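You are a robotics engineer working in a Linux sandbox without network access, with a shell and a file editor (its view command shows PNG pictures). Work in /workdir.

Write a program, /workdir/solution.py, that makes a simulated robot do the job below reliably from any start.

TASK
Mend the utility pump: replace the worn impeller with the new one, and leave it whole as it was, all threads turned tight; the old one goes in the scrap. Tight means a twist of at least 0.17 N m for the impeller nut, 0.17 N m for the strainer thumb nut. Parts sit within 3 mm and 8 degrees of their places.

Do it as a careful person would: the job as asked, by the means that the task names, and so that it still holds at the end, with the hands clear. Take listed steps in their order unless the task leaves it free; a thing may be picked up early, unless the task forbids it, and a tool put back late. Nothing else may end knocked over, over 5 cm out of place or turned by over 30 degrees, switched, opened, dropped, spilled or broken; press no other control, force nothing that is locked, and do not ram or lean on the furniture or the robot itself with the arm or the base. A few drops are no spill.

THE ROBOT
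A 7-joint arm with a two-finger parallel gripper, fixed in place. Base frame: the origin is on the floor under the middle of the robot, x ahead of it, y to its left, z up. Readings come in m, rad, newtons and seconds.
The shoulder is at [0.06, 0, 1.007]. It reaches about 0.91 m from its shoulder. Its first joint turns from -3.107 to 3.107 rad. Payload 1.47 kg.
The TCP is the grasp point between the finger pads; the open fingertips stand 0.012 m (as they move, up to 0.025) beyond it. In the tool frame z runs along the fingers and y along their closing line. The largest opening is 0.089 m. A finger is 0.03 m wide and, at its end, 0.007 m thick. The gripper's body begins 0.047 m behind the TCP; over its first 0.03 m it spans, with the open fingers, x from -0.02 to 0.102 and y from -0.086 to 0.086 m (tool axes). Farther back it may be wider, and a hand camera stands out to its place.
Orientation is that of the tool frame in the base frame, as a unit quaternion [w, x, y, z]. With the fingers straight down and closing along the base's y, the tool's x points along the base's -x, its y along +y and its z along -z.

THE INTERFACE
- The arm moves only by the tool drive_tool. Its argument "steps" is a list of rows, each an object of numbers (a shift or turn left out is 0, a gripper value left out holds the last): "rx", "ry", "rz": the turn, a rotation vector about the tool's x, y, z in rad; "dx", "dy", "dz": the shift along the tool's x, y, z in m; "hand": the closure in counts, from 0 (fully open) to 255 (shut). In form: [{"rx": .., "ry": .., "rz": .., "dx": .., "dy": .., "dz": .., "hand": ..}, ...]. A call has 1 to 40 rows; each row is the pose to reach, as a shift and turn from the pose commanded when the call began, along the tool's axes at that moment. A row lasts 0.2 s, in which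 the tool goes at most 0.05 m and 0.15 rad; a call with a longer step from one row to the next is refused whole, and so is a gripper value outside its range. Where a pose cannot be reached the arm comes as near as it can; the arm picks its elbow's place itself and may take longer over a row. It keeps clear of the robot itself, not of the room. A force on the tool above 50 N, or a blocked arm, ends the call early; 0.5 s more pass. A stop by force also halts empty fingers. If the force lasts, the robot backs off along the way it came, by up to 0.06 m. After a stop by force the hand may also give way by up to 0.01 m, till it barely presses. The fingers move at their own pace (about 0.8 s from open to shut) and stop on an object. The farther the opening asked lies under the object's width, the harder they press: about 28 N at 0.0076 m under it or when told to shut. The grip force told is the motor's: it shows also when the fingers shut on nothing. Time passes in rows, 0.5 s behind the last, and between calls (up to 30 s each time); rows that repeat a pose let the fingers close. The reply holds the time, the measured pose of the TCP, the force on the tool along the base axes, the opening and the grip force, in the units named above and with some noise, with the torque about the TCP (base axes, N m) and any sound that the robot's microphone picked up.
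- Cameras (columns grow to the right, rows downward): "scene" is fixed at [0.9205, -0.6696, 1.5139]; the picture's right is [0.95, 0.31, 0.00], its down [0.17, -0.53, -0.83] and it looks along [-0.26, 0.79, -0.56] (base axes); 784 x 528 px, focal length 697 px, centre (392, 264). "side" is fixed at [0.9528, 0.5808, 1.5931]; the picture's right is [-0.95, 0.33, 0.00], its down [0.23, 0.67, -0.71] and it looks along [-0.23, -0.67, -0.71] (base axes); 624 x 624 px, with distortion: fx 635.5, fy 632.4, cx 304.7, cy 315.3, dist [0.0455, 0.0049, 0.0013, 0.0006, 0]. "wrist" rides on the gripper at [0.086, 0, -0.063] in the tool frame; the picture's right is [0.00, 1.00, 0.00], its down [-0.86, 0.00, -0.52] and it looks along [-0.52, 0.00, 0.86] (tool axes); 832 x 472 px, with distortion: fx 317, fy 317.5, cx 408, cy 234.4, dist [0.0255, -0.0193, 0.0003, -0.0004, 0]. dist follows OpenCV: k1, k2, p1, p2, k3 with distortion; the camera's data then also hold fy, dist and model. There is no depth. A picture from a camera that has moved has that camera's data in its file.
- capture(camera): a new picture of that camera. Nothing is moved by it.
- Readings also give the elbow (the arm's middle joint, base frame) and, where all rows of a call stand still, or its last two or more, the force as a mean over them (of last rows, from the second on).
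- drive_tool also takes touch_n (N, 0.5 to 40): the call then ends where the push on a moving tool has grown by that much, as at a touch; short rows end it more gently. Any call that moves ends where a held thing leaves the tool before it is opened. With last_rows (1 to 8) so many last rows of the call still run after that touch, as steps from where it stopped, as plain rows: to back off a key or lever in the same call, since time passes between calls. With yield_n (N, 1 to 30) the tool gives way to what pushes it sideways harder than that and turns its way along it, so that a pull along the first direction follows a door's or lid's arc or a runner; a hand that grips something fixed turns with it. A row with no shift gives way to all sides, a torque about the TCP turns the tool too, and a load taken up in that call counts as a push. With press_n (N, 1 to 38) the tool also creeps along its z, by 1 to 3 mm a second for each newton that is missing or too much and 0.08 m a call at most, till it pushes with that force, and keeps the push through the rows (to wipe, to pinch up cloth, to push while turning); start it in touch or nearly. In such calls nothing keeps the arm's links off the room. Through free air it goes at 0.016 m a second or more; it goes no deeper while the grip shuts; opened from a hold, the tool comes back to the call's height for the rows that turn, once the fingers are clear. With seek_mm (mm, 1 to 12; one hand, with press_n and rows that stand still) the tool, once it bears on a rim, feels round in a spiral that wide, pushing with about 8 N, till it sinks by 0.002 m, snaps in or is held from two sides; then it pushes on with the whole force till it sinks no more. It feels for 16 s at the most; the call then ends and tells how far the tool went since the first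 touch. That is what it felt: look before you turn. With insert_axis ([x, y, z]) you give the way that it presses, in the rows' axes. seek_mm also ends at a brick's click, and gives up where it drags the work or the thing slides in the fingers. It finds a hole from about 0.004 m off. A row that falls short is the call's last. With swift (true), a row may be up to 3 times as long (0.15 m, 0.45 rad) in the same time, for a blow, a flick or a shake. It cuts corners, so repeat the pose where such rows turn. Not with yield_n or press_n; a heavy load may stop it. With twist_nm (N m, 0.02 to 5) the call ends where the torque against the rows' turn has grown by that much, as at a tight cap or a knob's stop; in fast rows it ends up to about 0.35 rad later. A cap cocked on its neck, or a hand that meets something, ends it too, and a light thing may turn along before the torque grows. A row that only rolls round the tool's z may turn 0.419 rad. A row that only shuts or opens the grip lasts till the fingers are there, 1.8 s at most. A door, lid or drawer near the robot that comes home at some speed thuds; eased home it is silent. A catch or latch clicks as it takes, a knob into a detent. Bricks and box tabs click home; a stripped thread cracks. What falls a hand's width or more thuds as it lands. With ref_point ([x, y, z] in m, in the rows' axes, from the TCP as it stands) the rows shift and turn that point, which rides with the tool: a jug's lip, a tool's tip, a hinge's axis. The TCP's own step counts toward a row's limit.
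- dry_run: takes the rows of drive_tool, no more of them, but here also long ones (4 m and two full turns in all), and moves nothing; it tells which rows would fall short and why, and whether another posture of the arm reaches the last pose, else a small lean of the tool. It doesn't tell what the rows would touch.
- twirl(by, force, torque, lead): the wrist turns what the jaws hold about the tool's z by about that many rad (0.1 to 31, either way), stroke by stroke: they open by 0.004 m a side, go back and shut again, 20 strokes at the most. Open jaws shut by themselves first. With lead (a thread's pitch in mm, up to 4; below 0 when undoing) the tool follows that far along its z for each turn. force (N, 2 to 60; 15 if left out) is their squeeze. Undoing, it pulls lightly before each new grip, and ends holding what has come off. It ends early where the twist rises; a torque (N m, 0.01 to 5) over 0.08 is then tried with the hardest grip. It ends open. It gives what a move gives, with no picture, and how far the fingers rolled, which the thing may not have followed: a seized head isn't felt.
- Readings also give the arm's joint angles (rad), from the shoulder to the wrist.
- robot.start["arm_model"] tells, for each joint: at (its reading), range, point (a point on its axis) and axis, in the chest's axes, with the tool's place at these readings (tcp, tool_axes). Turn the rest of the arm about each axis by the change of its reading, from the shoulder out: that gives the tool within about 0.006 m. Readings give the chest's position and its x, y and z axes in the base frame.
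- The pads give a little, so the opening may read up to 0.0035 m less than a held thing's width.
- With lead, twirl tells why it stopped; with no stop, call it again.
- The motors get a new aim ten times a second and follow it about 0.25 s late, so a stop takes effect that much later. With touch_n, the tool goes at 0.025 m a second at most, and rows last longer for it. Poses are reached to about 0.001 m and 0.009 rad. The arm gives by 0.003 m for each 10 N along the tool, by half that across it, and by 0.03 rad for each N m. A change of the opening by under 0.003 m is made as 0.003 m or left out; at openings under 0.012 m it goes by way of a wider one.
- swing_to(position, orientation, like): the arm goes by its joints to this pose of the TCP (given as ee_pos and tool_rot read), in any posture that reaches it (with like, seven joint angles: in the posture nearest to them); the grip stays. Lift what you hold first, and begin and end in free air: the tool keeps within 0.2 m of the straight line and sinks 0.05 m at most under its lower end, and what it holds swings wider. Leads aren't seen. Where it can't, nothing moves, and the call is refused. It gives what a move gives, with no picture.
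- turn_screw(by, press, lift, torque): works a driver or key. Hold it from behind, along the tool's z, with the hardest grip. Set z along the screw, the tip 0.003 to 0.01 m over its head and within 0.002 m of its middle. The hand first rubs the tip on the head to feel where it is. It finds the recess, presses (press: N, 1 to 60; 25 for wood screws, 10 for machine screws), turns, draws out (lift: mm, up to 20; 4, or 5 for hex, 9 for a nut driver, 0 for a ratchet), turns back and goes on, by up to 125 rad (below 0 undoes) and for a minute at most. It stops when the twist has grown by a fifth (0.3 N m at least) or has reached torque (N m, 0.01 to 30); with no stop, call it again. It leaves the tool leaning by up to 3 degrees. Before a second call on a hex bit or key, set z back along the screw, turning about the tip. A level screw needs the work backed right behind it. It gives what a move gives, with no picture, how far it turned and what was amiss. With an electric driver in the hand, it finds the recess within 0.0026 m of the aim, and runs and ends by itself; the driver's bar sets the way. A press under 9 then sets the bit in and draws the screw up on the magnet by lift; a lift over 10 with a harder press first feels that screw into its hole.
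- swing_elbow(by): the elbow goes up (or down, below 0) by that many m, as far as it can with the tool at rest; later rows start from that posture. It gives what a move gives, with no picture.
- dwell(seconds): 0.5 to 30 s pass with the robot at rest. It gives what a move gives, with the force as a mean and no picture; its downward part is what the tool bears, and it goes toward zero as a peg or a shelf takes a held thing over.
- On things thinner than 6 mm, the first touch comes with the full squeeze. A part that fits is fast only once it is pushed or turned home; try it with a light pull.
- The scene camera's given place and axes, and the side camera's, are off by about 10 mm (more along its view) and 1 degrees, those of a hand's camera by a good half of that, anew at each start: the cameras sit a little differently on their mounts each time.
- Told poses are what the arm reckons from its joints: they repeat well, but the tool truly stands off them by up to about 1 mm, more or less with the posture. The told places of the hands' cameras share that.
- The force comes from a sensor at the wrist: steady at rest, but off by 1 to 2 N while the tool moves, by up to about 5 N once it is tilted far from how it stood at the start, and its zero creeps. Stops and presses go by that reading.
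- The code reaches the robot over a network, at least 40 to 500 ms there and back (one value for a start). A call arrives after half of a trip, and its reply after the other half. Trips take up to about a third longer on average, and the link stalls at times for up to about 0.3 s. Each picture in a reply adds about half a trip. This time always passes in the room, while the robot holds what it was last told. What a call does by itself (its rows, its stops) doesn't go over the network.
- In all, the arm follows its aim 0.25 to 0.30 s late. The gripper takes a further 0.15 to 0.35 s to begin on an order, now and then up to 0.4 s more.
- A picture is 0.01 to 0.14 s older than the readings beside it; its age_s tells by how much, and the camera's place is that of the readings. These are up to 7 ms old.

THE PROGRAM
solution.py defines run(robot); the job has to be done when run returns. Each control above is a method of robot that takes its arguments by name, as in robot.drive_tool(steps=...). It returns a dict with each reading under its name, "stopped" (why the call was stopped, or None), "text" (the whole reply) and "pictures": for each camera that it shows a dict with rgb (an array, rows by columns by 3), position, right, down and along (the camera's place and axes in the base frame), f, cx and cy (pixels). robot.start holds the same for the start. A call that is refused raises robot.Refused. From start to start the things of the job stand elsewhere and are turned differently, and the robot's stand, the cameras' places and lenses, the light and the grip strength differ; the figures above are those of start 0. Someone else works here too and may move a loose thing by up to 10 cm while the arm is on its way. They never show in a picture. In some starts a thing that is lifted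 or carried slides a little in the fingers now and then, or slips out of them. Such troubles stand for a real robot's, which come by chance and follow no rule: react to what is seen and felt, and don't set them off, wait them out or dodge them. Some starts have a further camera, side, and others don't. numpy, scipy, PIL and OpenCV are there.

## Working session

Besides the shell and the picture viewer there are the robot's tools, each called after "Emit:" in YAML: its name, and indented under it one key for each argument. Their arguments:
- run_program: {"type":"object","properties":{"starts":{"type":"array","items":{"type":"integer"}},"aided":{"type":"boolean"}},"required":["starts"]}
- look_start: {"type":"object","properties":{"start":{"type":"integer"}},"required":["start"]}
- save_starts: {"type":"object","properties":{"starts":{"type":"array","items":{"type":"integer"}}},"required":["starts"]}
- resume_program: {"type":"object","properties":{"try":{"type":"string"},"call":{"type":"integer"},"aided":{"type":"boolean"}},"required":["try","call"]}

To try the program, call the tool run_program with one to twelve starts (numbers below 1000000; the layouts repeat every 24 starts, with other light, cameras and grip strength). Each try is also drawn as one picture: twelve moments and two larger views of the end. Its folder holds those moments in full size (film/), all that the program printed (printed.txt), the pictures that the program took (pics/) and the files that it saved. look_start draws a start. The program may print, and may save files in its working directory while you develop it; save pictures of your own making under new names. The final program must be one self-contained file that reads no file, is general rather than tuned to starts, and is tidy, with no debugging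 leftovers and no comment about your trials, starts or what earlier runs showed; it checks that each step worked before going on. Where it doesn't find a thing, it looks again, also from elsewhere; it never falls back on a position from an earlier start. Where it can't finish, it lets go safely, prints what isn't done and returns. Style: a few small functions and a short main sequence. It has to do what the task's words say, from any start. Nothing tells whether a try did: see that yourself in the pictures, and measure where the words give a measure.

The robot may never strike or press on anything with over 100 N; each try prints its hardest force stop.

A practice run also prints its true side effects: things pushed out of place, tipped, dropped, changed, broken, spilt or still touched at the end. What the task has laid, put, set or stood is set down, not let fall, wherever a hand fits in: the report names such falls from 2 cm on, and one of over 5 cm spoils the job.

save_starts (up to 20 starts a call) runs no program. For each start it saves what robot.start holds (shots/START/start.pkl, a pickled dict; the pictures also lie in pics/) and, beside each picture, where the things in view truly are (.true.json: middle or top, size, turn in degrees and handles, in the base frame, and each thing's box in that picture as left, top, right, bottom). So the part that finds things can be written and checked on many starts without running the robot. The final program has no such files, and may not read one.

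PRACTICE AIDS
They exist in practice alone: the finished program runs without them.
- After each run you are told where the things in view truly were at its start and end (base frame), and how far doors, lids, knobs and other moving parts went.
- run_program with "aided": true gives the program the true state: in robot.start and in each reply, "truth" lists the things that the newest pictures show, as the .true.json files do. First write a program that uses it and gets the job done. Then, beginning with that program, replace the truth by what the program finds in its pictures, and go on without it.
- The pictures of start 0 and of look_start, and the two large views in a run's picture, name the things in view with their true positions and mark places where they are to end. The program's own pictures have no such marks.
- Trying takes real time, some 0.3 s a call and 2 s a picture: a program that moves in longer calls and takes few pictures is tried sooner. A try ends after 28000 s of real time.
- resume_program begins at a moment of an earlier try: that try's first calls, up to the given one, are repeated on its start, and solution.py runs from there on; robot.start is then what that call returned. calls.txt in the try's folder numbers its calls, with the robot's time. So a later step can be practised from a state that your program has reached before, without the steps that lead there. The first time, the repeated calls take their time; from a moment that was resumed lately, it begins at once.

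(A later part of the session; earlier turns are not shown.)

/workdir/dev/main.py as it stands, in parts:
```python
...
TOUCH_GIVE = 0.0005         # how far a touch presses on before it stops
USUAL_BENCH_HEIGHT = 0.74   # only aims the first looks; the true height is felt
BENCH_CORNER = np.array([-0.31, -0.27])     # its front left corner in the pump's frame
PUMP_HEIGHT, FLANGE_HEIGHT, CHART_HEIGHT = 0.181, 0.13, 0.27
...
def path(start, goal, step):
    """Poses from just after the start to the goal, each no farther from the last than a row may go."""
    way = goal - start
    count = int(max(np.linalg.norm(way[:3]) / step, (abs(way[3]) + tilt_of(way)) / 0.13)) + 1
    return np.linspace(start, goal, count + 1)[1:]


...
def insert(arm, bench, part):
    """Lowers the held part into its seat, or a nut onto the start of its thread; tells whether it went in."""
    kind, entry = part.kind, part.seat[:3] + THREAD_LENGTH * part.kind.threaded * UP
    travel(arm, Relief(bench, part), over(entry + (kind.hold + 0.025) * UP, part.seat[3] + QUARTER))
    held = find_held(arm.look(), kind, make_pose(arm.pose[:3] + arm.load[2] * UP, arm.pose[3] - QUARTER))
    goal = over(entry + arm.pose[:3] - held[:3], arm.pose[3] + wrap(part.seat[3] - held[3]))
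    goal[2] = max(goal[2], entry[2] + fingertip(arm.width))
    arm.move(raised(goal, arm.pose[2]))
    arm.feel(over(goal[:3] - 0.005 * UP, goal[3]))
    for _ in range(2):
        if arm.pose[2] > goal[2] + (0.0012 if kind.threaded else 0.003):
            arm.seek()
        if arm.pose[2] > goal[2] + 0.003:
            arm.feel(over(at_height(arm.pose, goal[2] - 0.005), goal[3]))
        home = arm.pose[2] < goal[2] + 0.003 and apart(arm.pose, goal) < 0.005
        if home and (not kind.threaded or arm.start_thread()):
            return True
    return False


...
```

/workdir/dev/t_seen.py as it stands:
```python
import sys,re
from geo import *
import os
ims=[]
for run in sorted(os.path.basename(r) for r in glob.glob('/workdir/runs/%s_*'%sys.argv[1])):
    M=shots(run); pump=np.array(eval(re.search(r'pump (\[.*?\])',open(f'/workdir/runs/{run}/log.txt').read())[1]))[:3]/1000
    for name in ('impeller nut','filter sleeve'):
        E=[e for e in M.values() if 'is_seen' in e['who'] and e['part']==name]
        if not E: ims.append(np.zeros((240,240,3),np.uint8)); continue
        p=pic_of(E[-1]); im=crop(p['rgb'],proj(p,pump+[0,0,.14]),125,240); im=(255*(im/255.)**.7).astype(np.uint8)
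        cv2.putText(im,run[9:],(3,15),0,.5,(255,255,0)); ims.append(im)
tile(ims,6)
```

```bash
cd /workdir; ls runs | tail -13; echo; for r in runs/043_*; do echo -n "$(basename $r): "; echo -n "torque stops $(grep -c 'rose to the torque asked' $r/log.txt); pulls $(grep 'start_thread' $r/log.txt | grep -c touch_n), held $(grep 'start_thread' $r/log.txt | grep touch_n | grep -c 'stopped in row'); rows "; grep 'start_thread' $r/log.txt | grep touch_n | sed 's/.*stopped in row \([0-9]*\).*/\1/' | cut -c1-5 | tr '\n' ' '; echo -n '; rolled '; grep 'twirl<tighten' $r/log.txt | sed 's/.*\[\([a-z ]*nut\)\].*fingers rolled: \([0-9.-]*\).*/\1 \2/' | awk '{k=$1; s[k]+=$NF} END{for(k in s) printf "%s %.1f ", k, s[k]/6.283}'; echo; done; grep -h 'heard\|crack' runs/043_*/log.txt | sed 's/.*\(heard[^|]*\).*/\1/' | sort | uniq -c
```

```text
042_start70
043_start72
043_start73
043_start74
043_start75
043_start76
043_start77
043_start78
043_start79
043_start80
043_start81
043_start86
043_start94

043_start72: torque stops 3; pulls 3, held 3; rows 8 8 8 ; rolled left 5.9 right 5.8 impeller 5.8 
043_start73: torque stops 3; pulls 3, held 3; rows 7 8 7 ; rolled left 5.9 right 5.8 impeller 5.8 
043_start74: torque stops 3; pulls 3, held 3; rows 7 6 7 ; rolled left 5.9 right 5.9 impeller 5.8 
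043_start75: torque stops 3; pulls 3, held 3; rows 7 10 10 ; rolled left 5.9 right 5.9 impeller 5.8 
043_start76: torque stops 3; pulls 3, held 3; rows 7 8 8 ; rolled left 6.0 right 6.0 impeller 5.8 
043_start77: torque stops 3; pulls 3, held 3; rows 9 8 9 ; rolled left 5.9 right 5.9 impeller 5.8 
043_start78: torque stops 3; pulls 3, held 3; rows 7 7 7 ; rolled left 5.9 right 5.9 impeller 5.8 
043_start79: torque stops 3; pulls 3, held 3; rows 7 7 8 ; rolled left 5.9 right 5.9 impeller 5.8 
043_start80: torque stops 3; pulls 3, held 3; rows 7 7 8 ; rolled left 5.8 right 5.9 impeller 5.8 
043_start81: torque stops 3; pulls 3, held 3; rows 8 8 8 ; rolled left 5.9 right 5.9 impeller 5.9 
043_start86: torque stops 3; pulls 3, held 3; rows 7 9 8 ; rolled left 5.9 right 6.0 impeller 5.8 
043_start94: torque stops 3; pulls 3, held 3; rows 7 7 8 ; rolled left 5.9 right 6.0 impeller 5.8 
      2 heard: thud 
```

```bash
cd /workdir; grep '^# ' runs/043_start80/log.txt | awk '$2>=350' | cut -c1-190 | head -60; cd dev; python t_seen.py 043
```

```text
# 352 confirm ok at [565.5, 255.5, 739.7] y-106 t0@-90 :: 0.65 [565.8, 255.4, 739.7] y-106 t0@-90 / 0.42 [564.3, 255.7, 753.7] y-106 t180@-90 
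# 354 confirm ok at [565.8, 255.4, 739.7] y-106 t0@-90 :: 0.53 [565.3, 255.3, 739.7] y-106 t0@-90 / 0.55 [551.6, 257.9, 751.2] y-106 t83@-11 
# 362 confirm NONE at [462.7, 348.4, 920.7] y-65 t0@-90 :: 0.19 [470.9, 347.3, 920.7] y-65 t0@-90 / 0.31 [467.2, 355.7, 932.2] y-65 t92@-62 
# 372 inspect left thumb nut 0.48 at [499.9, 359.6, 904.7] -> [499.6, 361.1, 918.7] y-65 t180@-90 :: 0.48 [499.6, 361.1, 918.7] y-65 t180@-90 / 0.53 [499.8, 356.9, 905.1] y-65 t23@-267 
# 379 inspect left thumb nut 0.28 at [496.6, 314.4, 918.7] -> [503.1, 309.8, 791.2] y-65 t87@-44 :: 0.28 [503.1, 309.8, 791.2] y-65 t87@-44 / 0.50 [492.4, 314.1, 906.3] y-65 t0@-90 
# 385 inspect left thumb nut 0.34 at [462.7, 348.4, 920.7] -> [434.4, 345.8, 913.3] y-65 t92@-42 :: 0.23 [448.0, 361.0, 932.2] y-65 t84@-42 / 0.39 [434.4, 345.8, 913.3] y-65 t92@-42 
# 424 inspect left thumb nut 0.26 at [500.2, 419.0, 749.5] -> [485.3, 419.4, 769.5] y-65 t89@-45 :: 0.22 [498.1, 438.7, 751.2] y-65 t86@-123 / 0.31 [485.3, 419.4, 769.5] y-65 t89@-45 
# 431 inspect left thumb nut 0.25 at [555.4, 376.4, 738.6] -> [578.0, 364.2, 751.2] y-65 t91@-166 :: 0.25 [578.0, 364.2, 751.2] y-65 t91@-166 / 0.26 [578.1, 364.2, 751.1] y-65 t91@-166 
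# 437 inspect left thumb nut 0.23 at [125.1, 475.4, 739.8] -> [121.2, 465.9, 753.7] y-65 t180@-90 :: 0.23 [121.2, 465.9, 753.7] y-65 t180@-90 / 0.20 [121.7, 467.3, 752.7] y-65 t92@-123 
# 443 inspect left thumb nut 0.22 at [54.1, 405.6, 739.8] -> [74.0, 413.2, 753.7] y-65 t180@-90 :: 0.22 [74.0, 413.2, 753.7] y-65 t180@-90 / 0.20 [78.8, 413.9, 751.5] y-65 t65@-184 
# 453 inspect left thumb nut 0.29 at [662.0, 172.6, 769.7] -> [664.3, 153.3, 769.2] y-65 t97@41 :: 0.29 [664.3, 153.3, 769.2] y-65 t97@41 / 0.61 [660.2, 177.2, 755.1] y-65 t10@-200 
# 460 inspect left thumb nut 0.31 at [438.4, 257.0, 749.7] -> [444.8, 239.4, 761.2] y-65 t100@46 :: 0.31 [444.8, 239.4, 761.2] y-65 t100@46 / 0.32 [452.7, 251.3, 739.5] y-65 t0@-90 
# 466 inspect left thumb nut 0.25 at [655.2, 107.4, 743.8] -> [684.6, 115.2, 755.2] y-65 t92@-220 :: 0.25 [684.6, 115.2, 755.2] y-65 t92@-220 / 0.29 [652.5, 100.3, 763.3] y-65 t87@45 
# 474 inspect left thumb nut 0.19 at [324.0, 394.1, 739.1] -> [328.5, 404.9, 751.2] y-65 t91@-113 :: 0.19 [328.5, 404.9, 751.2] y-65 t91@-113 / 0.22 [325.1, 405.3, 761.4] y-65 t91@-114 
# 481 inspect left thumb nut 0.27 at [453.1, 363.3, 920.8] -> [447.2, 334.1, 913.0] y-65 t93@-224 :: 0.23 [459.3, 361.2, 932.2] y-65 t87@-221 / 0.32 [447.2, 334.1, 913.0] y-65 t93@-224 
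# 488 inspect left thumb nut 0.25 at [273.0, 164.4, 739.9] -> [278.4, 154.6, 751.2] y-65 t89@42 :: 0.25 [278.4, 154.6, 751.2] y-65 t89@42 / 0.27 [289.8, 142.3, 754.3] y-65 t88@45 
# 497 inspect left thumb nut 0.18 at [482.0, 267.3, 749.6] -> [456.5, 248.7, 751.2] y-65 t91@-66 :: 0.18 [456.5, 248.7, 751.2] y-65 t91@-66 / 0.22 [485.6, 287.4, 772.4] y-65 t93@46 
# 504 inspect left thumb nut 0.33 at [485.3, 438.4, 749.3] -> [469.6, 466.9, 751.2] y-65 t88@-119 :: 0.33 [469.6, 466.9, 751.2] y-65 t88@-119 / 0.33 [469.5, 466.9, 750.6] y-65 t88@-119 
# 511 inspect left thumb nut 0.29 at [461.7, 247.7, 749.7] -> [451.4, 247.8, 740.5] y-65 t17@70 :: 0.21 [463.8, 234.3, 751.2] y-65 t84@-246 / 0.34 [451.4, 247.8, 740.5] y-65 t17@70 
# 512 choose left thumb nut cost 3.31 crowd 0.09 [488.4, 355.8, 931.2] y25 t60@-155 regrip -26
# 517 confirm ok at [499.6, 361.1, 918.7] y-65 t180@-90 :: 0.64 [499.3, 360.0, 918.7] y-65 t180@-90 / 0.58 [499.7, 360.2, 904.7] y-65 t0@-90 
# 519 confirm ok at [499.3, 360.0, 918.7] y-65 t180@-90 :: 0.56 [499.1, 360.2, 918.7] y-65 t180@-90 / 0.52 [499.4, 360.1, 904.7] y-65 t0@-90 
# 520 reach_for FALSE left thumb nut
# 523 confirm ok at [499.1, 360.2, 918.7] y-65 t180@-90 :: 0.66 [499.7, 360.5, 918.7] y-65 t180@-90 / 0.51 [501.2, 361.5, 904.7] y-65 t0@-90 
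# 524 choose left thumb nut cost 3.31 crowd 0.11 [487.3, 361.6, 931.2] y-5 t60@-185 regrip -26
# 527 confirm ok at [499.7, 360.5, 918.7] y-65 t180@-90 :: 0.53 [498.7, 360.4, 918.7] y-65 t180@-90 / 0.60 [498.7, 360.4, 904.7] y-65 t0@-90 
# 529 confirm ok at [498.7, 360.4, 918.7] y-65 t180@-90 :: 0.67 [499.0, 360.5, 918.7] y-65 t180@-90 / 0.58 [499.2, 361.0, 904.7] y-65 t0@-90 
# 532 choose left thumb nut cost 0.05 crowd 0.00 [547.3, 203.2, 769.7] y-46 t25@-46 regrip None
# 542 confirm ok at [539.3, 211.9, 751.2] y65 t90@-226 :: 0.47 [540.6, 210.6, 751.2] y65 t93@-224 / 0.38 [534.6, 212.0, 753.7] y65 t180@-90 
# 543 choose left thumb nut cost 3.06 crowd 0.00 [538.0, 213.0, 765.7] y-44 t3@-224 regrip 3
# 547 confirm ok at [540.6, 210.6, 751.2] y65 t93@-224 :: 0.60 [540.5, 210.9, 751.2] y65 t93@-225 / 0.42 [530.9, 220.4, 752.9] y65 t180@-90 
# 549 confirm ok at [540.5, 210.9, 751.2] y65 t93@-225 :: 0.57 [539.2, 211.1, 751.2] y65 t94@-228 / 0.47 [530.4, 219.4, 739.0] y65 t0@-90 
# 552 choose left thumb nut cost 0.00 crowd 0.00 [537.1, 219.5, 766.5] y44 t3@-136 regrip None
# 562 confirm ok at [539.3, 221.8, 751.2] y157 t90@-135 :: 0.50 [540.4, 222.4, 751.2] y157 t90@-136 / 0.42 [539.7, 218.1, 739.7] y157 t0@-90 
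# 563 choose left thumb nut cost 2.26 crowd 0.00 [523.7, 206.1, 768.9] y-136 t16@-136 regrip 60
# 566 confirm ok at [540.4, 222.4, 751.2] y157 t90@-136 :: 0.62 [540.3, 222.2, 751.2] y157 t92@-136 / 0.45 [535.6, 218.3, 739.7] y157 t0@-90 
# 568 confirm ok at [540.3, 222.2, 751.2] y157 t92@-136 :: 0.63 [540.0, 222.5, 751.2] y157 t86@-136 / 0.38 [538.5, 221.7, 753.3] y157 t180@-90 
# 571 choose left thumb nut cost 0.00 crowd 0.00 [525.3, 207.0, 768.1] y44 t60@-136 regrip None
# 581 confirm ok at [534.4, 216.9, 739.7] y-22 t0@90 :: 0.70 [532.6, 214.6, 739.7] y-22 t0@-90 / 0.52 [532.5, 214.0, 753.7] y-22 t180@-90 
# 582 choose left thumb nut cost 0.00 crowd 0.00 [532.6, 214.6, 765.7] y68 t0@-90 regrip None
# 585 confirm ok at [532.6, 214.6, 739.7] y-22 t0@-90 :: 0.78 [532.9, 214.7, 739.7] y-22 t0@-90 / 0.50 [532.6, 213.6, 753.7] y-22 t180@-90 
# 587 confirm ok at [532.9, 214.7, 739.7] y-22 t0@-90 :: 0.67 [532.9, 214.5, 739.7] y-22 t0@-90 / 0.46 [528.0, 201.2, 751.2] y-22 t84@71 
# 592 held [-1.6, -0.9, 0.0, 0.0, -6.2, 52.1] agr 0.64 
# 605 confirm ok at [413.2, 393.6, 904.7] y-46 t0@-90 :: 0.56 [413.3, 392.7, 904.7] y-46 t0@-90 / 0.38 [408.3, 384.0, 916.2] y-46 t93@67 
# 607 confirm ok at [452.5, 353.7, 739.7] y-46 t0@-90 :: 0.61 [452.8, 353.1, 739.7] y-45 t0@-90 / 0.00 None 
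```

View /tmp/a.png

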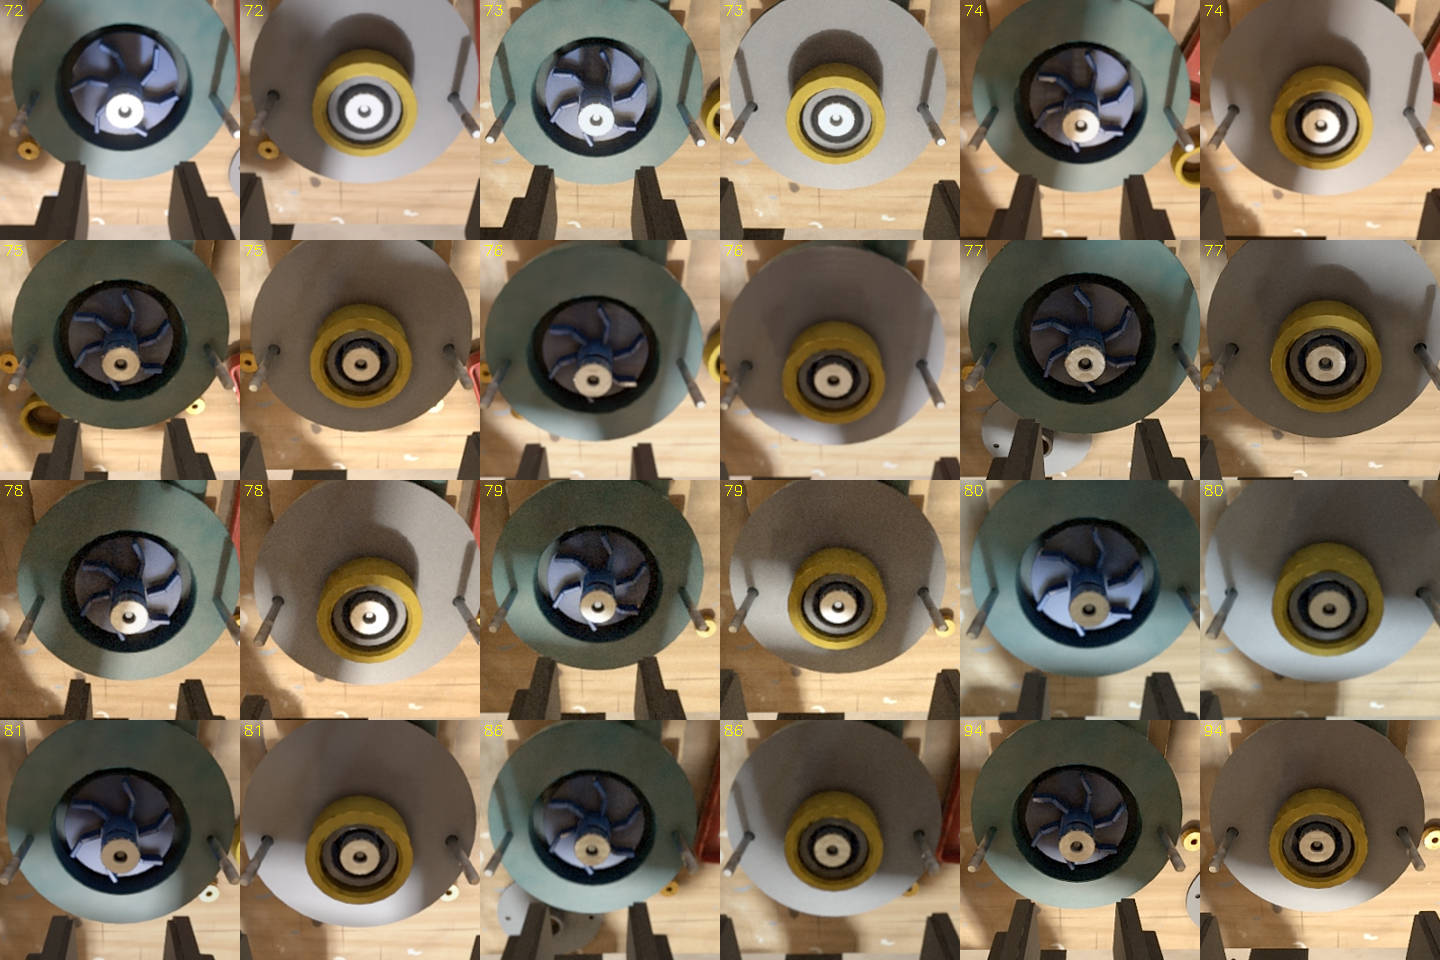

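```bash
cd /workdir/dev; python - <<'E'
s=open('main.py').read()
def rep(a,b):
    global s
    assert s.count(a)==1,(s.count(a),a)
    s=s.replace(a,b)
rep('''USUAL_BENCH_HEIGHT = 0.74   # only aims the first looks; the true height is felt
''','''USUAL_BENCH_HEIGHT = 0.74   # serves only for moves high over the bench; the true height is felt
''')
rep('''    """Lowers the held part into its seat, or a nut onto the start of its thread; tells whether it went in."""''',
    '''    """Lowers the held part into its seat, or starts a nut on its thread; tells whether it went in."""''')
open('main.py','w').write(s)
E
cp main.py main_v6.py; cp main.py ../solution.py; cd ..; python -m py_compile solution.py && echo compiled; awk 'length>120' solution.py; wc -l solution.py; python -m pyflakes solution.py 2>&1 | head; grep -n 'open(\|pickle\|truth\|print(\|imwrite\|TODO' solution.py; diff dev/main_v5.py solution.py; python - <<'E'
import ast,re
s=open('/workdir/solution.py').read(); t=ast.parse(s)
names=[n.name for n in ast.walk(t) if isinstance(n,(ast.FunctionDef,ast.ClassDef))]
names+=[x.id for n in t.body if isinstance(n,ast.Assign) for tt in n.targets for x in ast.walk(tt) if isinstance(x,ast.Name)]
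print('used once:',[n for n in names if len(re.findall(r'\b'+n+r'\b',s))<2])
print('longest:',sorted(((n.end_lineno-n.lineno+1,n.name) for n in ast.walk(t) if isinstance(n,ast.FunctionDef)),reverse=True)[:5])
E
```

```text
compiled
1268 solution.py
python3.13: No module named pyflakes
1264:        print("The pump is mended and the worn impeller is in the scrap tray.")
1267:        print(f"Stopped, because {trouble}. Not done: {left or 'the last check'}.")
26c26
< USUAL_BENCH_HEIGHT = 0.74   # only aims the first looks; the true height is felt
---
> USUAL_BENCH_HEIGHT = 0.74   # serves only for moves high over the bench; the true height is felt
605a606,607
>         long_way = turns[:, 2] * (poses[:, 3] - self.pose[3]) < -1      # rolls of more than half a turn
>         turns[long_way] *= 1 - 2 * np.pi / np.linalg.norm(turns[long_way], axis=1, keepdims=True)
611c613,615
<         return "would fall short" not in self.robot.dry_run(steps=self.rows(poses))
---
>         with suppress(self.robot.Refused):
>             return "would fall short" not in self.robot.dry_run(steps=self.rows(poses))
>         return False
640,641c644,650
<         """Feels round with the held part for its seat; tells whether it has found one."""
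<         return "it sank" in (self.note(self.robot.drive_tool(steps=[{}] * 3, press_n=8, seek_mm=3))["stopped"] or "")
---
>         """Feels round with the held part for its seat."""
>         self.note(self.robot.drive_tool(steps=[{}] * 3, press_n=8, seek_mm=3))
> 
>     def start_thread(self):
>         """Presses the held nut on, gives it a first turn and pulls lightly; tells whether a thread holds it."""
>         self.note(self.robot.drive_tool(steps=[{"rz": turn} for turn in (0, 0, 0.4, 0.8, 0.8)], press_n=4))
>         return bool(self.drive(self.pose + make_pose(0.014 * UP), 0.001, touch_n=7))
1146c1155
<     """Lowers the held part into its seat, or a nut onto the start of its thread; tells whether it went in."""
---
>     """Lowers the held part into its seat, or starts a nut on its thread; tells whether it went in."""
1154,1156d1162
<     leeway = 0.0012 if kind.threaded else 0.003
<     if arm.pose[2] > goal[2] + leeway and arm.seek():
<         leeway = 0.003
1158c1164,1166
<         if arm.pose[2] > goal[2] + leeway:
---
>         if arm.pose[2] > goal[2] + (0.0012 if kind.threaded else 0.003):
>             arm.seek()
>         if arm.pose[2] > goal[2] + 0.003:
1160c1168,1171
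<     return arm.pose[2] < goal[2] + leeway and apart(arm.pose, goal) < 0.005
---
>         home = arm.pose[2] < goal[2] + 0.003 and apart(arm.pose, goal) < 0.005
>         if home and (not kind.threaded or arm.start_thread()):
>             return True
>     return False
used once: ['__post_init__']
longest: [(23, 'handle'), (22, 'free_spots'), (22, 'calibrate'), (19, 'set_down'), (18, 'insert')]
```

Emit:
run_program:
  starts: [82,83,84,85,87,88,89,90,91,92,93,95]

```text
start 82: the program ran to its end; ended at 1522 s after 324 calls; force stops 0; side effects: none; picture: runs/044_start82/film.png
truly, at the start (base frame, m): new impeller middle [0.686, -0.029, 0.753], turned 79.0 degrees; suction plate middle [0.594, 0.283, 0.881], turned -45.0 degrees; strainer foot middle [0.594, 0.283, 0.897], turned -45.0 degrees; strainer thumb nut middle [0.554, 0.322, 0.912], turned -45.0 degrees; strainer thumb nut middle [0.634, 0.243, 0.912], turned -45.0 degrees; scrap top [0.799, 0.106, 0.744], turned -45.0 degrees
truly, at the end (base frame, m): new impeller middle [0.594, 0.283, 0.867], turned 75.0 degrees; suction plate middle [0.595, 0.284, 0.881], turned -45.0 degrees; strainer foot middle [0.594, 0.282, 0.897], turned -45.0 degrees; strainer thumb nut middle [0.554, 0.322, 0.912], turned -71.0 degrees; strainer thumb nut middle [0.634, 0.243, 0.912], turned -59.0 degrees; worn impeller middle [0.798, 0.106, 0.757], turned 15.0 degrees; scrap top [0.799, 0.106, 0.744], turned -45.0 degrees; pump leaflet middle [0.902, 0.34, 0.873], turned -30.0 degrees; scrap tray middle [0.799, 0.106, 0.752], turned -45.0 degrees
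The pump is mended and the worn impeller is in the scrap tray.

start 83: the program ran to its end; ended at 1578 s after 312 calls; force stops 0; side effects: none; picture: runs/044_start83/film.png
truly, at the start (base frame, m): new impeller middle [0.448, 0.172, 0.753], turned -153.0 degrees; suction plate middle [0.488, 0.389, 0.881], turned -45.0 degrees; strainer foot middle [0.488, 0.389, 0.897], turned -45.0 degrees; strainer thumb nut middle [0.448, 0.429, 0.912], turned -45.0 degrees; strainer thumb nut middle [0.528, 0.349, 0.912], turned -45.0 degrees; scrap top [0.693, 0.212, 0.744], turned -45.0 degrees
truly, at the end (base frame, m): new impeller middle [0.488, 0.39, 0.867], turned -164.0 degrees; suction plate middle [0.488, 0.39, 0.881], turned -45.0 degrees; strainer foot middle [0.488, 0.389, 0.897], turned -45.0 degrees; strainer thumb nut middle [0.448, 0.429, 0.912], turned 117.0 degrees; strainer thumb nut middle [0.528, 0.349, 0.912], turned -73.0 degrees; worn impeller middle [0.69, 0.212, 0.757], turned 76.0 degrees; scrap top [0.693, 0.212, 0.744], turned -45.0 degrees; scrap tray middle [0.693, 0.212, 0.752], turned -45.0 degrees
The pump is mended and the worn impeller is in the scrap tray.

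start 84: the program ran to its end; ended at 1511 s after 311 calls; force stops 0; side effects: none; picture: runs/044_start84/film.png
truly, at the start (base frame, m): new impeller middle [0.537, 0.044, 0.753], turned -24.0 degrees; suction plate middle [0.559, 0.247, 0.881], turned -45.0 degrees; strainer foot middle [0.559, 0.247, 0.897], turned -45.0 degrees; strainer thumb nut middle [0.519, 0.287, 0.912], turned -45.0 degrees; strainer thumb nut middle [0.598, 0.208, 0.912], turned -45.0 degrees; scrap top [0.68, 0.121, 0.744], turned -177.0 degrees
truly, at the end (base frame, m): new impeller middle [0.558, 0.248, 0.867], turned -45.0 degrees; suction plate middle [0.559, 0.248, 0.881], turned -45.0 degrees; strainer foot middle [0.558, 0.248, 0.897], turned -45.0 degrees; strainer thumb nut middle [0.519, 0.287, 0.912], turned -65.0 degrees; strainer thumb nut middle [0.598, 0.208, 0.912], turned -65.0 degrees; worn impeller middle [0.68, 0.124, 0.757], turned -105.0 degrees; scrap top [0.68, 0.121, 0.744], turned -177.0 degrees; scrap tray middle [0.68, 0.121, 0.752], turned -177.0 degrees
The pump is mended and the worn impeller is in the scrap tray.

start 85: the program ran to its end; ended at 1572 s after 310 calls; force stops 0; side effects: none; picture: runs/044_start85/film.png
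truly, at the start (base frame, m): new impeller middle [0.29, -0.243, 0.753], turned 147.0 degrees; suction plate middle [0.47, -0.12, 0.881], turned -90.0 degrees; strainer foot middle [0.47, -0.12, 0.897], turned -90.0 degrees; strainer thumb nut middle [0.47, -0.064, 0.912], turned -90.0 degrees; strainer thumb nut middle [0.47, -0.176, 0.912], turned -90.0 degrees; scrap top [0.443, -0.328, 0.744], turned 18.0 degrees
truly, at the end (base frame, m): new impeller middle [0.47, -0.119, 0.867], turned 148.0 degrees; suction plate middle [0.47, -0.12, 0.881], turned -90.0 degrees; strainer foot middle [0.471, -0.119, 0.897], turned -90.0 degrees; strainer thumb nut middle [0.47, -0.064, 0.912], turned -123.0 degrees; strainer thumb nut middle [0.47, -0.176, 0.912], turned -136.0 degrees; worn impeller middle [0.444, -0.329, 0.757], turned -120.0 degrees; scrap top [0.443, -0.328, 0.744], turned 18.0 degrees; scrap tray middle [0.443, -0.328, 0.752], turned 18.0 degrees; pump leaflet middle [0.725, -0.325, 0.873], turned -101.0 degrees
The pump is mended and the worn impeller is in the scrap tray.

start 87: the program ran to its end; ended at 1647 s after 377 calls; force stops 0; side effects: none; picture: runs/044_start87/film.png
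truly, at the start (base frame, m): new impeller middle [0.528, 0.243, 0.753], turned -11.0 degrees; suction plate middle [0.488, 0.389, 0.881], turned -45.0 degrees; strainer foot middle [0.488, 0.389, 0.897], turned -45.0 degrees; strainer thumb nut middle [0.448, 0.429, 0.912], turned -45.0 degrees; strainer thumb nut middle [0.528, 0.349, 0.912], turned -45.0 degrees; scrap top [0.693, 0.212, 0.744], turned -45.0 degrees
truly, at the end (base frame, m): new impeller middle [0.488, 0.39, 0.867], turned 76.0 degrees; suction plate middle [0.489, 0.39, 0.881], turned -45.0 degrees; strainer foot middle [0.488, 0.39, 0.897], turned -45.0 degrees; strainer thumb nut middle [0.448, 0.429, 0.912], turned 117.0 degrees; strainer thumb nut middle [0.528, 0.349, 0.912], turned -36.0 degrees; worn impeller middle [0.692, 0.211, 0.757], turned 75.0 degrees; scrap top [0.693, 0.212, 0.744], turned -45.0 degrees; scrap tray middle [0.693, 0.212, 0.752], turned -45.0 degrees
The pump is mended and the worn impeller is in the scrap tray.

start 88: the program ran to its end; ended at 1551 s after 340 calls; force stops 0; side effects: none; picture: runs/044_start88/film.png
truly, at the start (base frame, m): new impeller middle [0.182, 0.345, 0.753], turned 178.0 degrees; suction plate middle [0.17, 0.52, 0.881], turned 0.0 degrees; strainer foot middle [0.17, 0.52, 0.897], turned 0.0 degrees; strainer thumb nut middle [0.114, 0.52, 0.912], turned 0.0 degrees; strainer thumb nut middle [0.226, 0.52, 0.912], turned 0.0 degrees; scrap top [0.391, 0.472, 0.744], turned -151.0 degrees
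truly, at the end (base frame, m): new impeller middle [0.17, 0.521, 0.867], turned 119.0 degrees; suction plate middle [0.17, 0.52, 0.881], turned 0.0 degrees; strainer foot middle [0.17, 0.52, 0.897], turned 0.0 degrees; strainer thumb nut middle [0.114, 0.52, 0.912], turned -19.0 degrees; strainer thumb nut middle [0.226, 0.52, 0.912], turned -22.0 degrees; worn impeller middle [0.392, 0.474, 0.757], turned 0.0 degrees; scrap top [0.391, 0.472, 0.744], turned -151.0 degrees; scrap tray middle [0.391, 0.472, 0.752], turned -151.0 degrees
The pump is mended and the worn impeller is in the scrap tray.

start 89: the program ran to its end; ended at 1569 s after 334 calls; force stops 0; side effects: none; picture: runs/044_start89/film.png
truly, at the start (base frame, m): new impeller middle [0.433, -0.364, 0.753], turned -98.0 degrees; suction plate middle [0.47, -0.22, 0.881], turned -90.0 degrees; strainer foot middle [0.47, -0.22, 0.897], turned -90.0 degrees; strainer thumb nut middle [0.47, -0.164, 0.912], turned -90.0 degrees; strainer thumb nut middle [0.47, -0.276, 0.912], turned -90.0 degrees; scrap top [0.49, -0.49, 0.744], turned -90.0 degrees
truly, at the end (base frame, m): new impeller middle [0.471, -0.22, 0.867], turned 30.0 degrees; suction plate middle [0.471, -0.22, 0.881], turned -90.0 degrees; strainer foot middle [0.471, -0.22, 0.897], turned -90.0 degrees; strainer thumb nut middle [0.47, -0.164, 0.912], turned -110.0 degrees; strainer thumb nut middle [0.47, -0.276, 0.912], turned -113.0 degrees; worn impeller middle [0.49, -0.491, 0.757], turned 30.0 degrees; scrap top [0.49, -0.49, 0.744], turned -90.0 degrees; scrap tray middle [0.49, -0.49, 0.752], turned -90.0 degrees
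The pump is mended and the worn impeller is in the scrap tray.

start 90: the program ran to its end; ended at 1655 s after 336 calls; force stops 0; side effects: none; picture: runs/044_start90/film.png
truly, at the start (base frame, m): new impeller middle [0.257, 0.353, 0.753], turned 20.0 degrees; suction plate middle [0.17, 0.52, 0.881], turned 0.0 degrees; strainer foot middle [0.17, 0.52, 0.897], turned 0.0 degrees; strainer thumb nut middle [0.114, 0.52, 0.912], turned 0.0 degrees; strainer thumb nut middle [0.226, 0.52, 0.912], turned 0.0 degrees; scrap top [0.327, 0.477, 0.744], turned -180.0 degrees
truly, at the end (base frame, m): new impeller middle [0.171, 0.52, 0.867], turned 0.0 degrees; suction plate middle [0.17, 0.52, 0.881], turned 0.0 degrees; strainer foot middle [0.17, 0.52, 0.897], turned 0.0 degrees; strainer thumb nut middle [0.114, 0.52, 0.912], turned -19.0 degrees; strainer thumb nut middle [0.226, 0.52, 0.912], turned -24.0 degrees; worn impeller middle [0.326, 0.479, 0.757], turned 0.0 degrees; scrap top [0.327, 0.477, 0.744], turned -180.0 degrees; scrap tray middle [0.327, 0.477, 0.752], turned -180.0 degrees; pump leaflet middle [0.418, 0.752, 0.873], turned -13.0 degrees
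The pump is mended and the worn impeller is in the scrap tray.

start 91: the program ran to its end; ended at 1559 s after 329 calls; force stops 0; side effects: none; picture: runs/044_start91/film.png
truly, at the start (base frame, m): new impeller middle [0.409, 0.162, 0.753], turned 129.0 degrees; suction plate middle [0.488, 0.318, 0.881], turned -45.0 degrees; strainer foot middle [0.488, 0.318, 0.897], turned -45.0 degrees; strainer thumb nut middle [0.448, 0.358, 0.912], turned -45.0 degrees; strainer thumb nut middle [0.528, 0.279, 0.912], turned -45.0 degrees; scrap top [0.621, 0.184, 0.744], turned -51.0 degrees
truly, at the end (base frame, m): new impeller middle [0.487, 0.318, 0.867], turned 76.0 degrees; suction plate middle [0.488, 0.318, 0.881], turned -45.0 degrees; strainer foot middle [0.488, 0.319, 0.897], turned -46.0 degrees; strainer thumb nut middle [0.448, 0.358, 0.912], turned -66.0 degrees; strainer thumb nut middle [0.528, 0.279, 0.912], turned -72.0 degrees; worn impeller middle [0.62, 0.184, 0.757], turned 15.0 degrees; scrap top [0.621, 0.184, 0.744], turned -51.0 degrees; scrap tray middle [0.621, 0.184, 0.752], turned -51.0 degrees; pump leaflet middle [0.806, 0.345, 0.873], turned -31.0 degrees
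The pump is mended and the worn impeller is in the scrap tray.

start 92: the program ran to its end; ended at 1615 s after 334 calls; force stops 0; side effects: none; picture: runs/044_start92/film.png
truly, at the start (base frame, m): new impeller middle [0.474, 0.102, 0.753], turned 121.0 degrees; suction plate middle [0.488, 0.318, 0.881], turned -45.0 degrees; strainer foot middle [0.488, 0.318, 0.897], turned -45.0 degrees; strainer thumb nut middle [0.448, 0.358, 0.912], turned -45.0 degrees; strainer thumb nut middle [0.528, 0.279, 0.912], turned -45.0 degrees; scrap top [0.615, 0.201, 0.744], turned -108.0 degrees
truly, at the end (base frame, m): new impeller middle [0.489, 0.319, 0.867], turned 135.0 degrees; suction plate middle [0.487, 0.318, 0.881], turned -45.0 degrees; strainer foot middle [0.487, 0.319, 0.897], turned -45.0 degrees; strainer thumb nut middle [0.448, 0.358, 0.912], turned -76.0 degrees; strainer thumb nut middle [0.528, 0.279, 0.912], turned -99.0 degrees; worn impeller middle [0.615, 0.203, 0.757], turned -105.0 degrees; scrap top [0.615, 0.201, 0.744], turned -108.0 degrees; scrap tray middle [0.615, 0.201, 0.752], turned -108.0 degrees
The pump is mended and the worn impeller is in the scrap tray.

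start 93: the program ran to its end; ended at 1527 s after 314 calls; force stops 0; side effects: none; picture: runs/044_start93/film.png
truly, at the start (base frame, m): new impeller middle [0.631, 0.008, 0.753], turned -85.0 degrees; suction plate middle [0.559, 0.247, 0.881], turned -45.0 degrees; strainer foot middle [0.559, 0.247, 0.897], turned -45.0 degrees; strainer thumb nut middle [0.519, 0.287, 0.912], turned -45.0 degrees; strainer thumb nut middle [0.598, 0.208, 0.912], turned -45.0 degrees; scrap top [0.764, 0.071, 0.744], turned -45.0 degrees
truly, at the end (base frame, m): new impeller middle [0.558, 0.248, 0.867], turned -106.0 degrees; suction plate middle [0.559, 0.247, 0.881], turned -45.0 degrees; strainer foot middle [0.558, 0.247, 0.897], turned -45.0 degrees; strainer thumb nut middle [0.519, 0.287, 0.912], turned -66.0 degrees; strainer thumb nut middle [0.598, 0.208, 0.912], turned -57.0 degrees; worn impeller middle [0.764, 0.071, 0.757], turned 90.0 degrees; scrap top [0.764, 0.071, 0.744], turned -45.0 degrees; pump leaflet middle [0.87, 0.292, 0.873], turned -32.0 degrees; scrap tray middle [0.764, 0.071, 0.752], turned -45.0 degrees
The pump is mended and the worn impeller is in the scrap tray.

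start 95: the program ran to its end; ended at 1592 s after 312 calls; force stops 0; side effects: none; picture: runs/044_start95/film.png
truly, at the start (base frame, m): new impeller middle [0.331, -0.217, 0.753], turned 21.0 degrees; suction plate middle [0.52, -0.12, 0.881], turned -90.0 degrees; strainer foot middle [0.52, -0.12, 0.897], turned -90.0 degrees; strainer thumb nut middle [0.52, -0.064, 0.912], turned -90.0 degrees; strainer thumb nut middle [0.52, -0.176, 0.912], turned -90.0 degrees; scrap top [0.54, -0.39, 0.744], turned -90.0 degrees
truly, at the end (base frame, m): new impeller middle [0.521, -0.119, 0.867], turned 30.0 degrees; suction plate middle [0.52, -0.12, 0.881], turned -90.0 degrees; strainer foot middle [0.52, -0.119, 0.897], turned -90.0 degrees; strainer thumb nut middle [0.52, -0.064, 0.912], turned -122.0 degrees; strainer thumb nut middle [0.52, -0.176, 0.912], turned -109.0 degrees; worn impeller middle [0.54, -0.391, 0.757], turned 45.0 degrees; scrap top [0.54, -0.39, 0.744], turned -90.0 degrees; scrap tray middle [0.54, -0.39, 0.752], turned -90.0 degrees
The pump is mended and the worn impeller is in the scrap tray.
```

```bash
cd /workdir; ls runs/044_start87; ls runs/044_start87/pics | head -8; ls runs/044_start87/pics | wc -l; head -c 700 runs/044_start87/pics/$(ls runs/044_start87/pics | grep json | sed -n 12p); echo; cat runs/044_start87/printed.txt; for r in runs/044_*; do echo -n "$(basename $r) "; awk '{c=$4; m=(c=="capture")?"C":(c=="drive_tool")?".":(c=="twirl")?"T":(c=="dry_run")?"d":"S"; printf "%s",m} END{print ""}' $r/calls.txt | cut -c36-; done; cmp solution.py runs/044_start87/solution.py && echo same
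```

```text
calls.txt
film
film.png
pics
printed.txt
solution.py
000_scene.json
000_scene.png
000_side.json
000_side.png
000_wrist.json
000_wrist.png
001_scene.json
001_scene.png
158
{"position": [0.4671, 0.472, 1.0443], "right": [0.9628, 0.2703, 0.0015], "down": [0.2312, -0.8264, 0.5134], "along": [0.14, -0.4939, -0.8581], "f": 317.0, "cx": 408.0, "cy": 234.4, "fy": 317.5, "dist": [0.0255, -0.0193, 0.0003, -0.0004, 0], "model": "radial", "age_s": 0.103}
The pump is mended and the worn impeller is in the scrap tray.
044_start82 .C.C.C..C..C.C.C.C.Cd....TTTd.......Cd...TTTd......Cd.....d......Cd.....d......Cd.....d......Cd....TTTd......Cd......Cd.....C..C.Cd..C.C....C.....C.Cd..C.C....C......TTT..C.Cd...C.C....C.....C.Cd...C.C....C......C.Cd...C.C....C.....C.Cd...C.C....C.......TTT..C.Cd...C.C....C......TTT..C.C.
044_start83 ..C..C.Cd....TTTd.......Cd...TTTd.......Cd.....d......Cd.....d......Cd.....d......Cd....TTTd......Cd......Cd.....C..C.Cd..C.C....C.....C.Cd..C.C....C......TTT..C.Cd...C.C....C.....C.Cd...C.C....C.....C.Cd...C.C....C.....C.Cd...C.C....C......TTT..C.Cd...C.C....C.......TTT..C.C.
044_start84 ..C..C.Cd....TTTd......Cd...TTTd.......Cd.....d......Cd.....d......Cd.....d......Cd....TTTd......Cd......Cd.....C..C.Cd..C.C....C.....C.Cd..C.C....C......TTT..C.Cd...C.C....C.....C.Cd...C.C....C.....C.Cd...C.C....C.....C.Cd...C.C....C......TTT..C..Cd...C.C....C......TTT..C.C.
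044_start85 .C.C.Cd....TTTd......Cd...TTTd......Cd.....d......Cd.....d......Cd.....d......Cd....TTTd.....Cd......Cd.....C..C.Cd..C.C....C.....C.Cd..C.C....C.......TTT..C.Cd...C.C....C.....C..Cd...C.C....C.....C.Cd...C.C....C.....C.Cd...C.C....C.......TTT..C.Cd...C.C....C.......TTT..C.C.
044_start87 ..C..C.Cd....TTTd.......Cd...TTTd.......Cd.....d......Cd.....d......Cd.....d......Cd....TTTd......Cd......Cd.....C..C.Cd..C.C....C.....C.Cd..C.C....C......TTT..C.Cd...C.C....C.....C.Cd...C.C....C.....C.Cd...C.C....C.....C.Cd...C.C.......C..C..C..C.Cd...C.C..d........Cd...C.C..d..........Cd..C.C....C.......TTT..C.Cd...C.C....C......TTT..C.C.
044_start88 ..C..C.Cd....TTTd.......Cd...TTTd.......Cd.....d......Cd.....d......Cd.....d......Cd....TTTd......Cd......Cd.....C..C.Cd..C.C....C.....C.Cd..C.C....C......TTT..C.Cd...C.C....C.....C..Cd...C.C....C.....C.Cd...C.C....C......d......C..Cd..C.C....C.....C.Cd...C.C....C......TTT..C.Cd...C.C....C......TTT..C.C.
044_start89 .C.C.C..Cd....TTTd......Cd...TTTd......Cd.....d......Cd.....d......Cd.....d......Cd....TTTd.....Cd......Cd......C...C.Cd..C.C..C..C.C..C.Cd...C.C....C.....C.Cd..C.C....C......TTT..C.Cd...C.C....C.....C.Cd...C.C....C.....C.Cd...C.C....C.....C.Cd...C.C....C.......TTT..C..Cd...C.C....C.......TTT..C.C.
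044_start90 ..C..C.Cd....TTTd.......Cd...TTTd.......Cd.....d......Cd.....d......Cd.....d......Cd....TTTd......Cd......Cd.....C..C.Cd..C.C..C...C..C..C.Cd....C.C....C.....C.Cd..C.C....C......TTT..C.Cd...C.C....C.....C..Cd...C.C....C.....C.Cd...C.C....C.....C.Cd...C.C....C......TTT..C.Cd...C.C....C.......TTT..C.C.
044_start91 ..C..C.Cd....TTTd......Cd...TTTd.......Cd.....d......Cd.....d......Cd.....d.......Cd..C.C..d......Cd....TTTd......Cd......Cd.....C..C.Cd..C.C....C.....C.Cd..C.C....C......TTT..C.Cd...C.C....C.....C.Cd...C.C....C.....C.Cd...C.C....C.....C.Cd...C.C....C......TTT..C..Cd...C.C....C.......TTT..C.C.
044_start92 ..C..C.Cd....TTTd.......Cd...TTTd.......Cd.....d......Cd.....d......Cd.....d......Cd....TTTd......Cd......Cd.....C..C.Cd..C.C....C.....C.Cd..C.C....C.......TTT..C.Cd...C.C....C.....C..Cd...C.C..C...C.C.C.Cd...C.C....C.....C.Cd...C.C....C.....C.Cd...C.C....C.......TTT..C.Cd...C.C....C......TTT..C.C.
044_start93 .C.C.Cd....TTTd......Cd...TTTd.......Cd.....d......Cd.....d......Cd.....d......Cd....TTTd......Cd......Cd......C...C.Cd..C.C....C.....C.Cd..C.C....C.......TTT..C.Cd...C.C....C.....C.Cd...C.C....C.....C.Cd...C.C....C.....C.Cd...C.C....C.......TTT..C..Cd...C.C....C.......TTT..C.C.
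044_start95 ..C..C.Cd....TTTd......Cd...TTTd......Cd.....d......Cd.....d......Cd.....d......Cd....TTTd.....Cd......Cd......C...C.Cd..C.C....C.....C.Cd..C.C....C......TTT..C.Cd...C.C....C.....C.Cd...C.C....C.....C.Cd...C.C....C.....C.Cd...C.C....C......TTT..C..Cd...C.C....C.......TTT..C.C.
same
```

View /workdir/runs/044_start87/film.png

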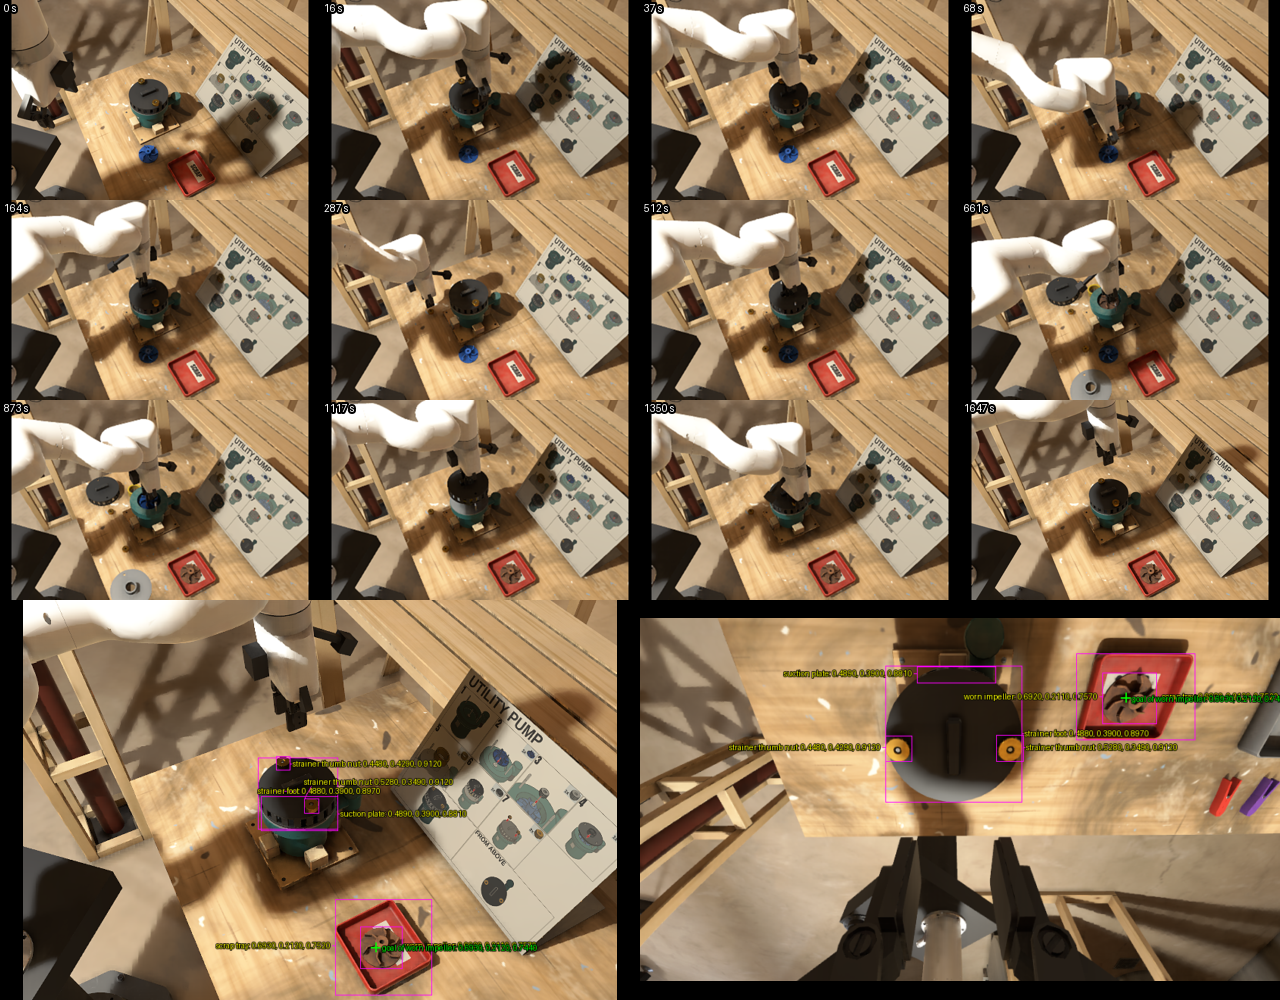

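```bash
cd /workdir; cat > dev/t_final.py <<'E'
import cv2, numpy as np, glob, sys, os
def load(r):
    calls=[l.split()[3] for l in open(r+'/calls.txt') if l[0].isdigit()]
    pics=sorted(f for f in glob.glob(r+'/pics/*.png') if not os.path.basename(f).startswith('000'))
    at=[i for i,c in enumerate(calls) if c=='capture']
    assert len(at)==len(pics),(len(at),len(pics))
    return calls,dict(zip(at,pics))
def tile(f,t,crop=(slice(60,360),slice(258,558)),size=(240,240)):
    im=cv2.resize(cv2.imread(f)[crop],size); cv2.putText(im,t,(3,16),0,.55,(0,255,255),1); return im
if __name__=='__main__':
    T=[]
    for r in sorted(glob.glob('/workdir/runs/%s_*'%sys.argv[1])):
        calls,P=load(r); ends=[i for i,c in enumerate(calls) if c=='twirl' and calls[i+1]!='twirl']
        a=[i for i in P if ends[3]<i<ends[4]]
        def yellow(i):
            im=cv2.imread(P[i]).astype(float)[190:290,358:458]+5; b,g,rr=cv2.split(im); return ((b/g<.45)&(g/rr>.68)).mean()
        import json
        p0=np.array(json.load(open(P[a[0]][:-3]+'json'))['position'])
        near=[i for i in a[1:] if np.linalg.norm(np.array(json.load(open(P[i][:-3]+'json'))['position'])-p0)<.004]
        T+=[tile(P[a[0]],r.split('start')[1]),tile(P[max(near,key=yellow)],r.split('start')[1])]
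    cv2.imwrite('/tmp/a.png',np.vstack([np.hstack(T[i:i+6]) for i in range(0,len(T),6)]))
E
cd dev; python t_final.py 044; python - <<'E'
from t_final import *
rows=[]
for st,lo in ((87,281),(88,262),(91,124),(89,160),(90,160),(92,232)):
    calls,P=load('/workdir/runs/044_start%d'%st)
    ks=[i for i in P if i>=lo][:5]
    rows.append(np.hstack([tile(P[i],'%d call %d'%(st,i+1),(slice(0,472),slice(108,708)),(280,200)) for i in ks]))
cv2.imwrite('/tmp/b.png',np.vstack(rows))
E
```

```text
(no output)
```

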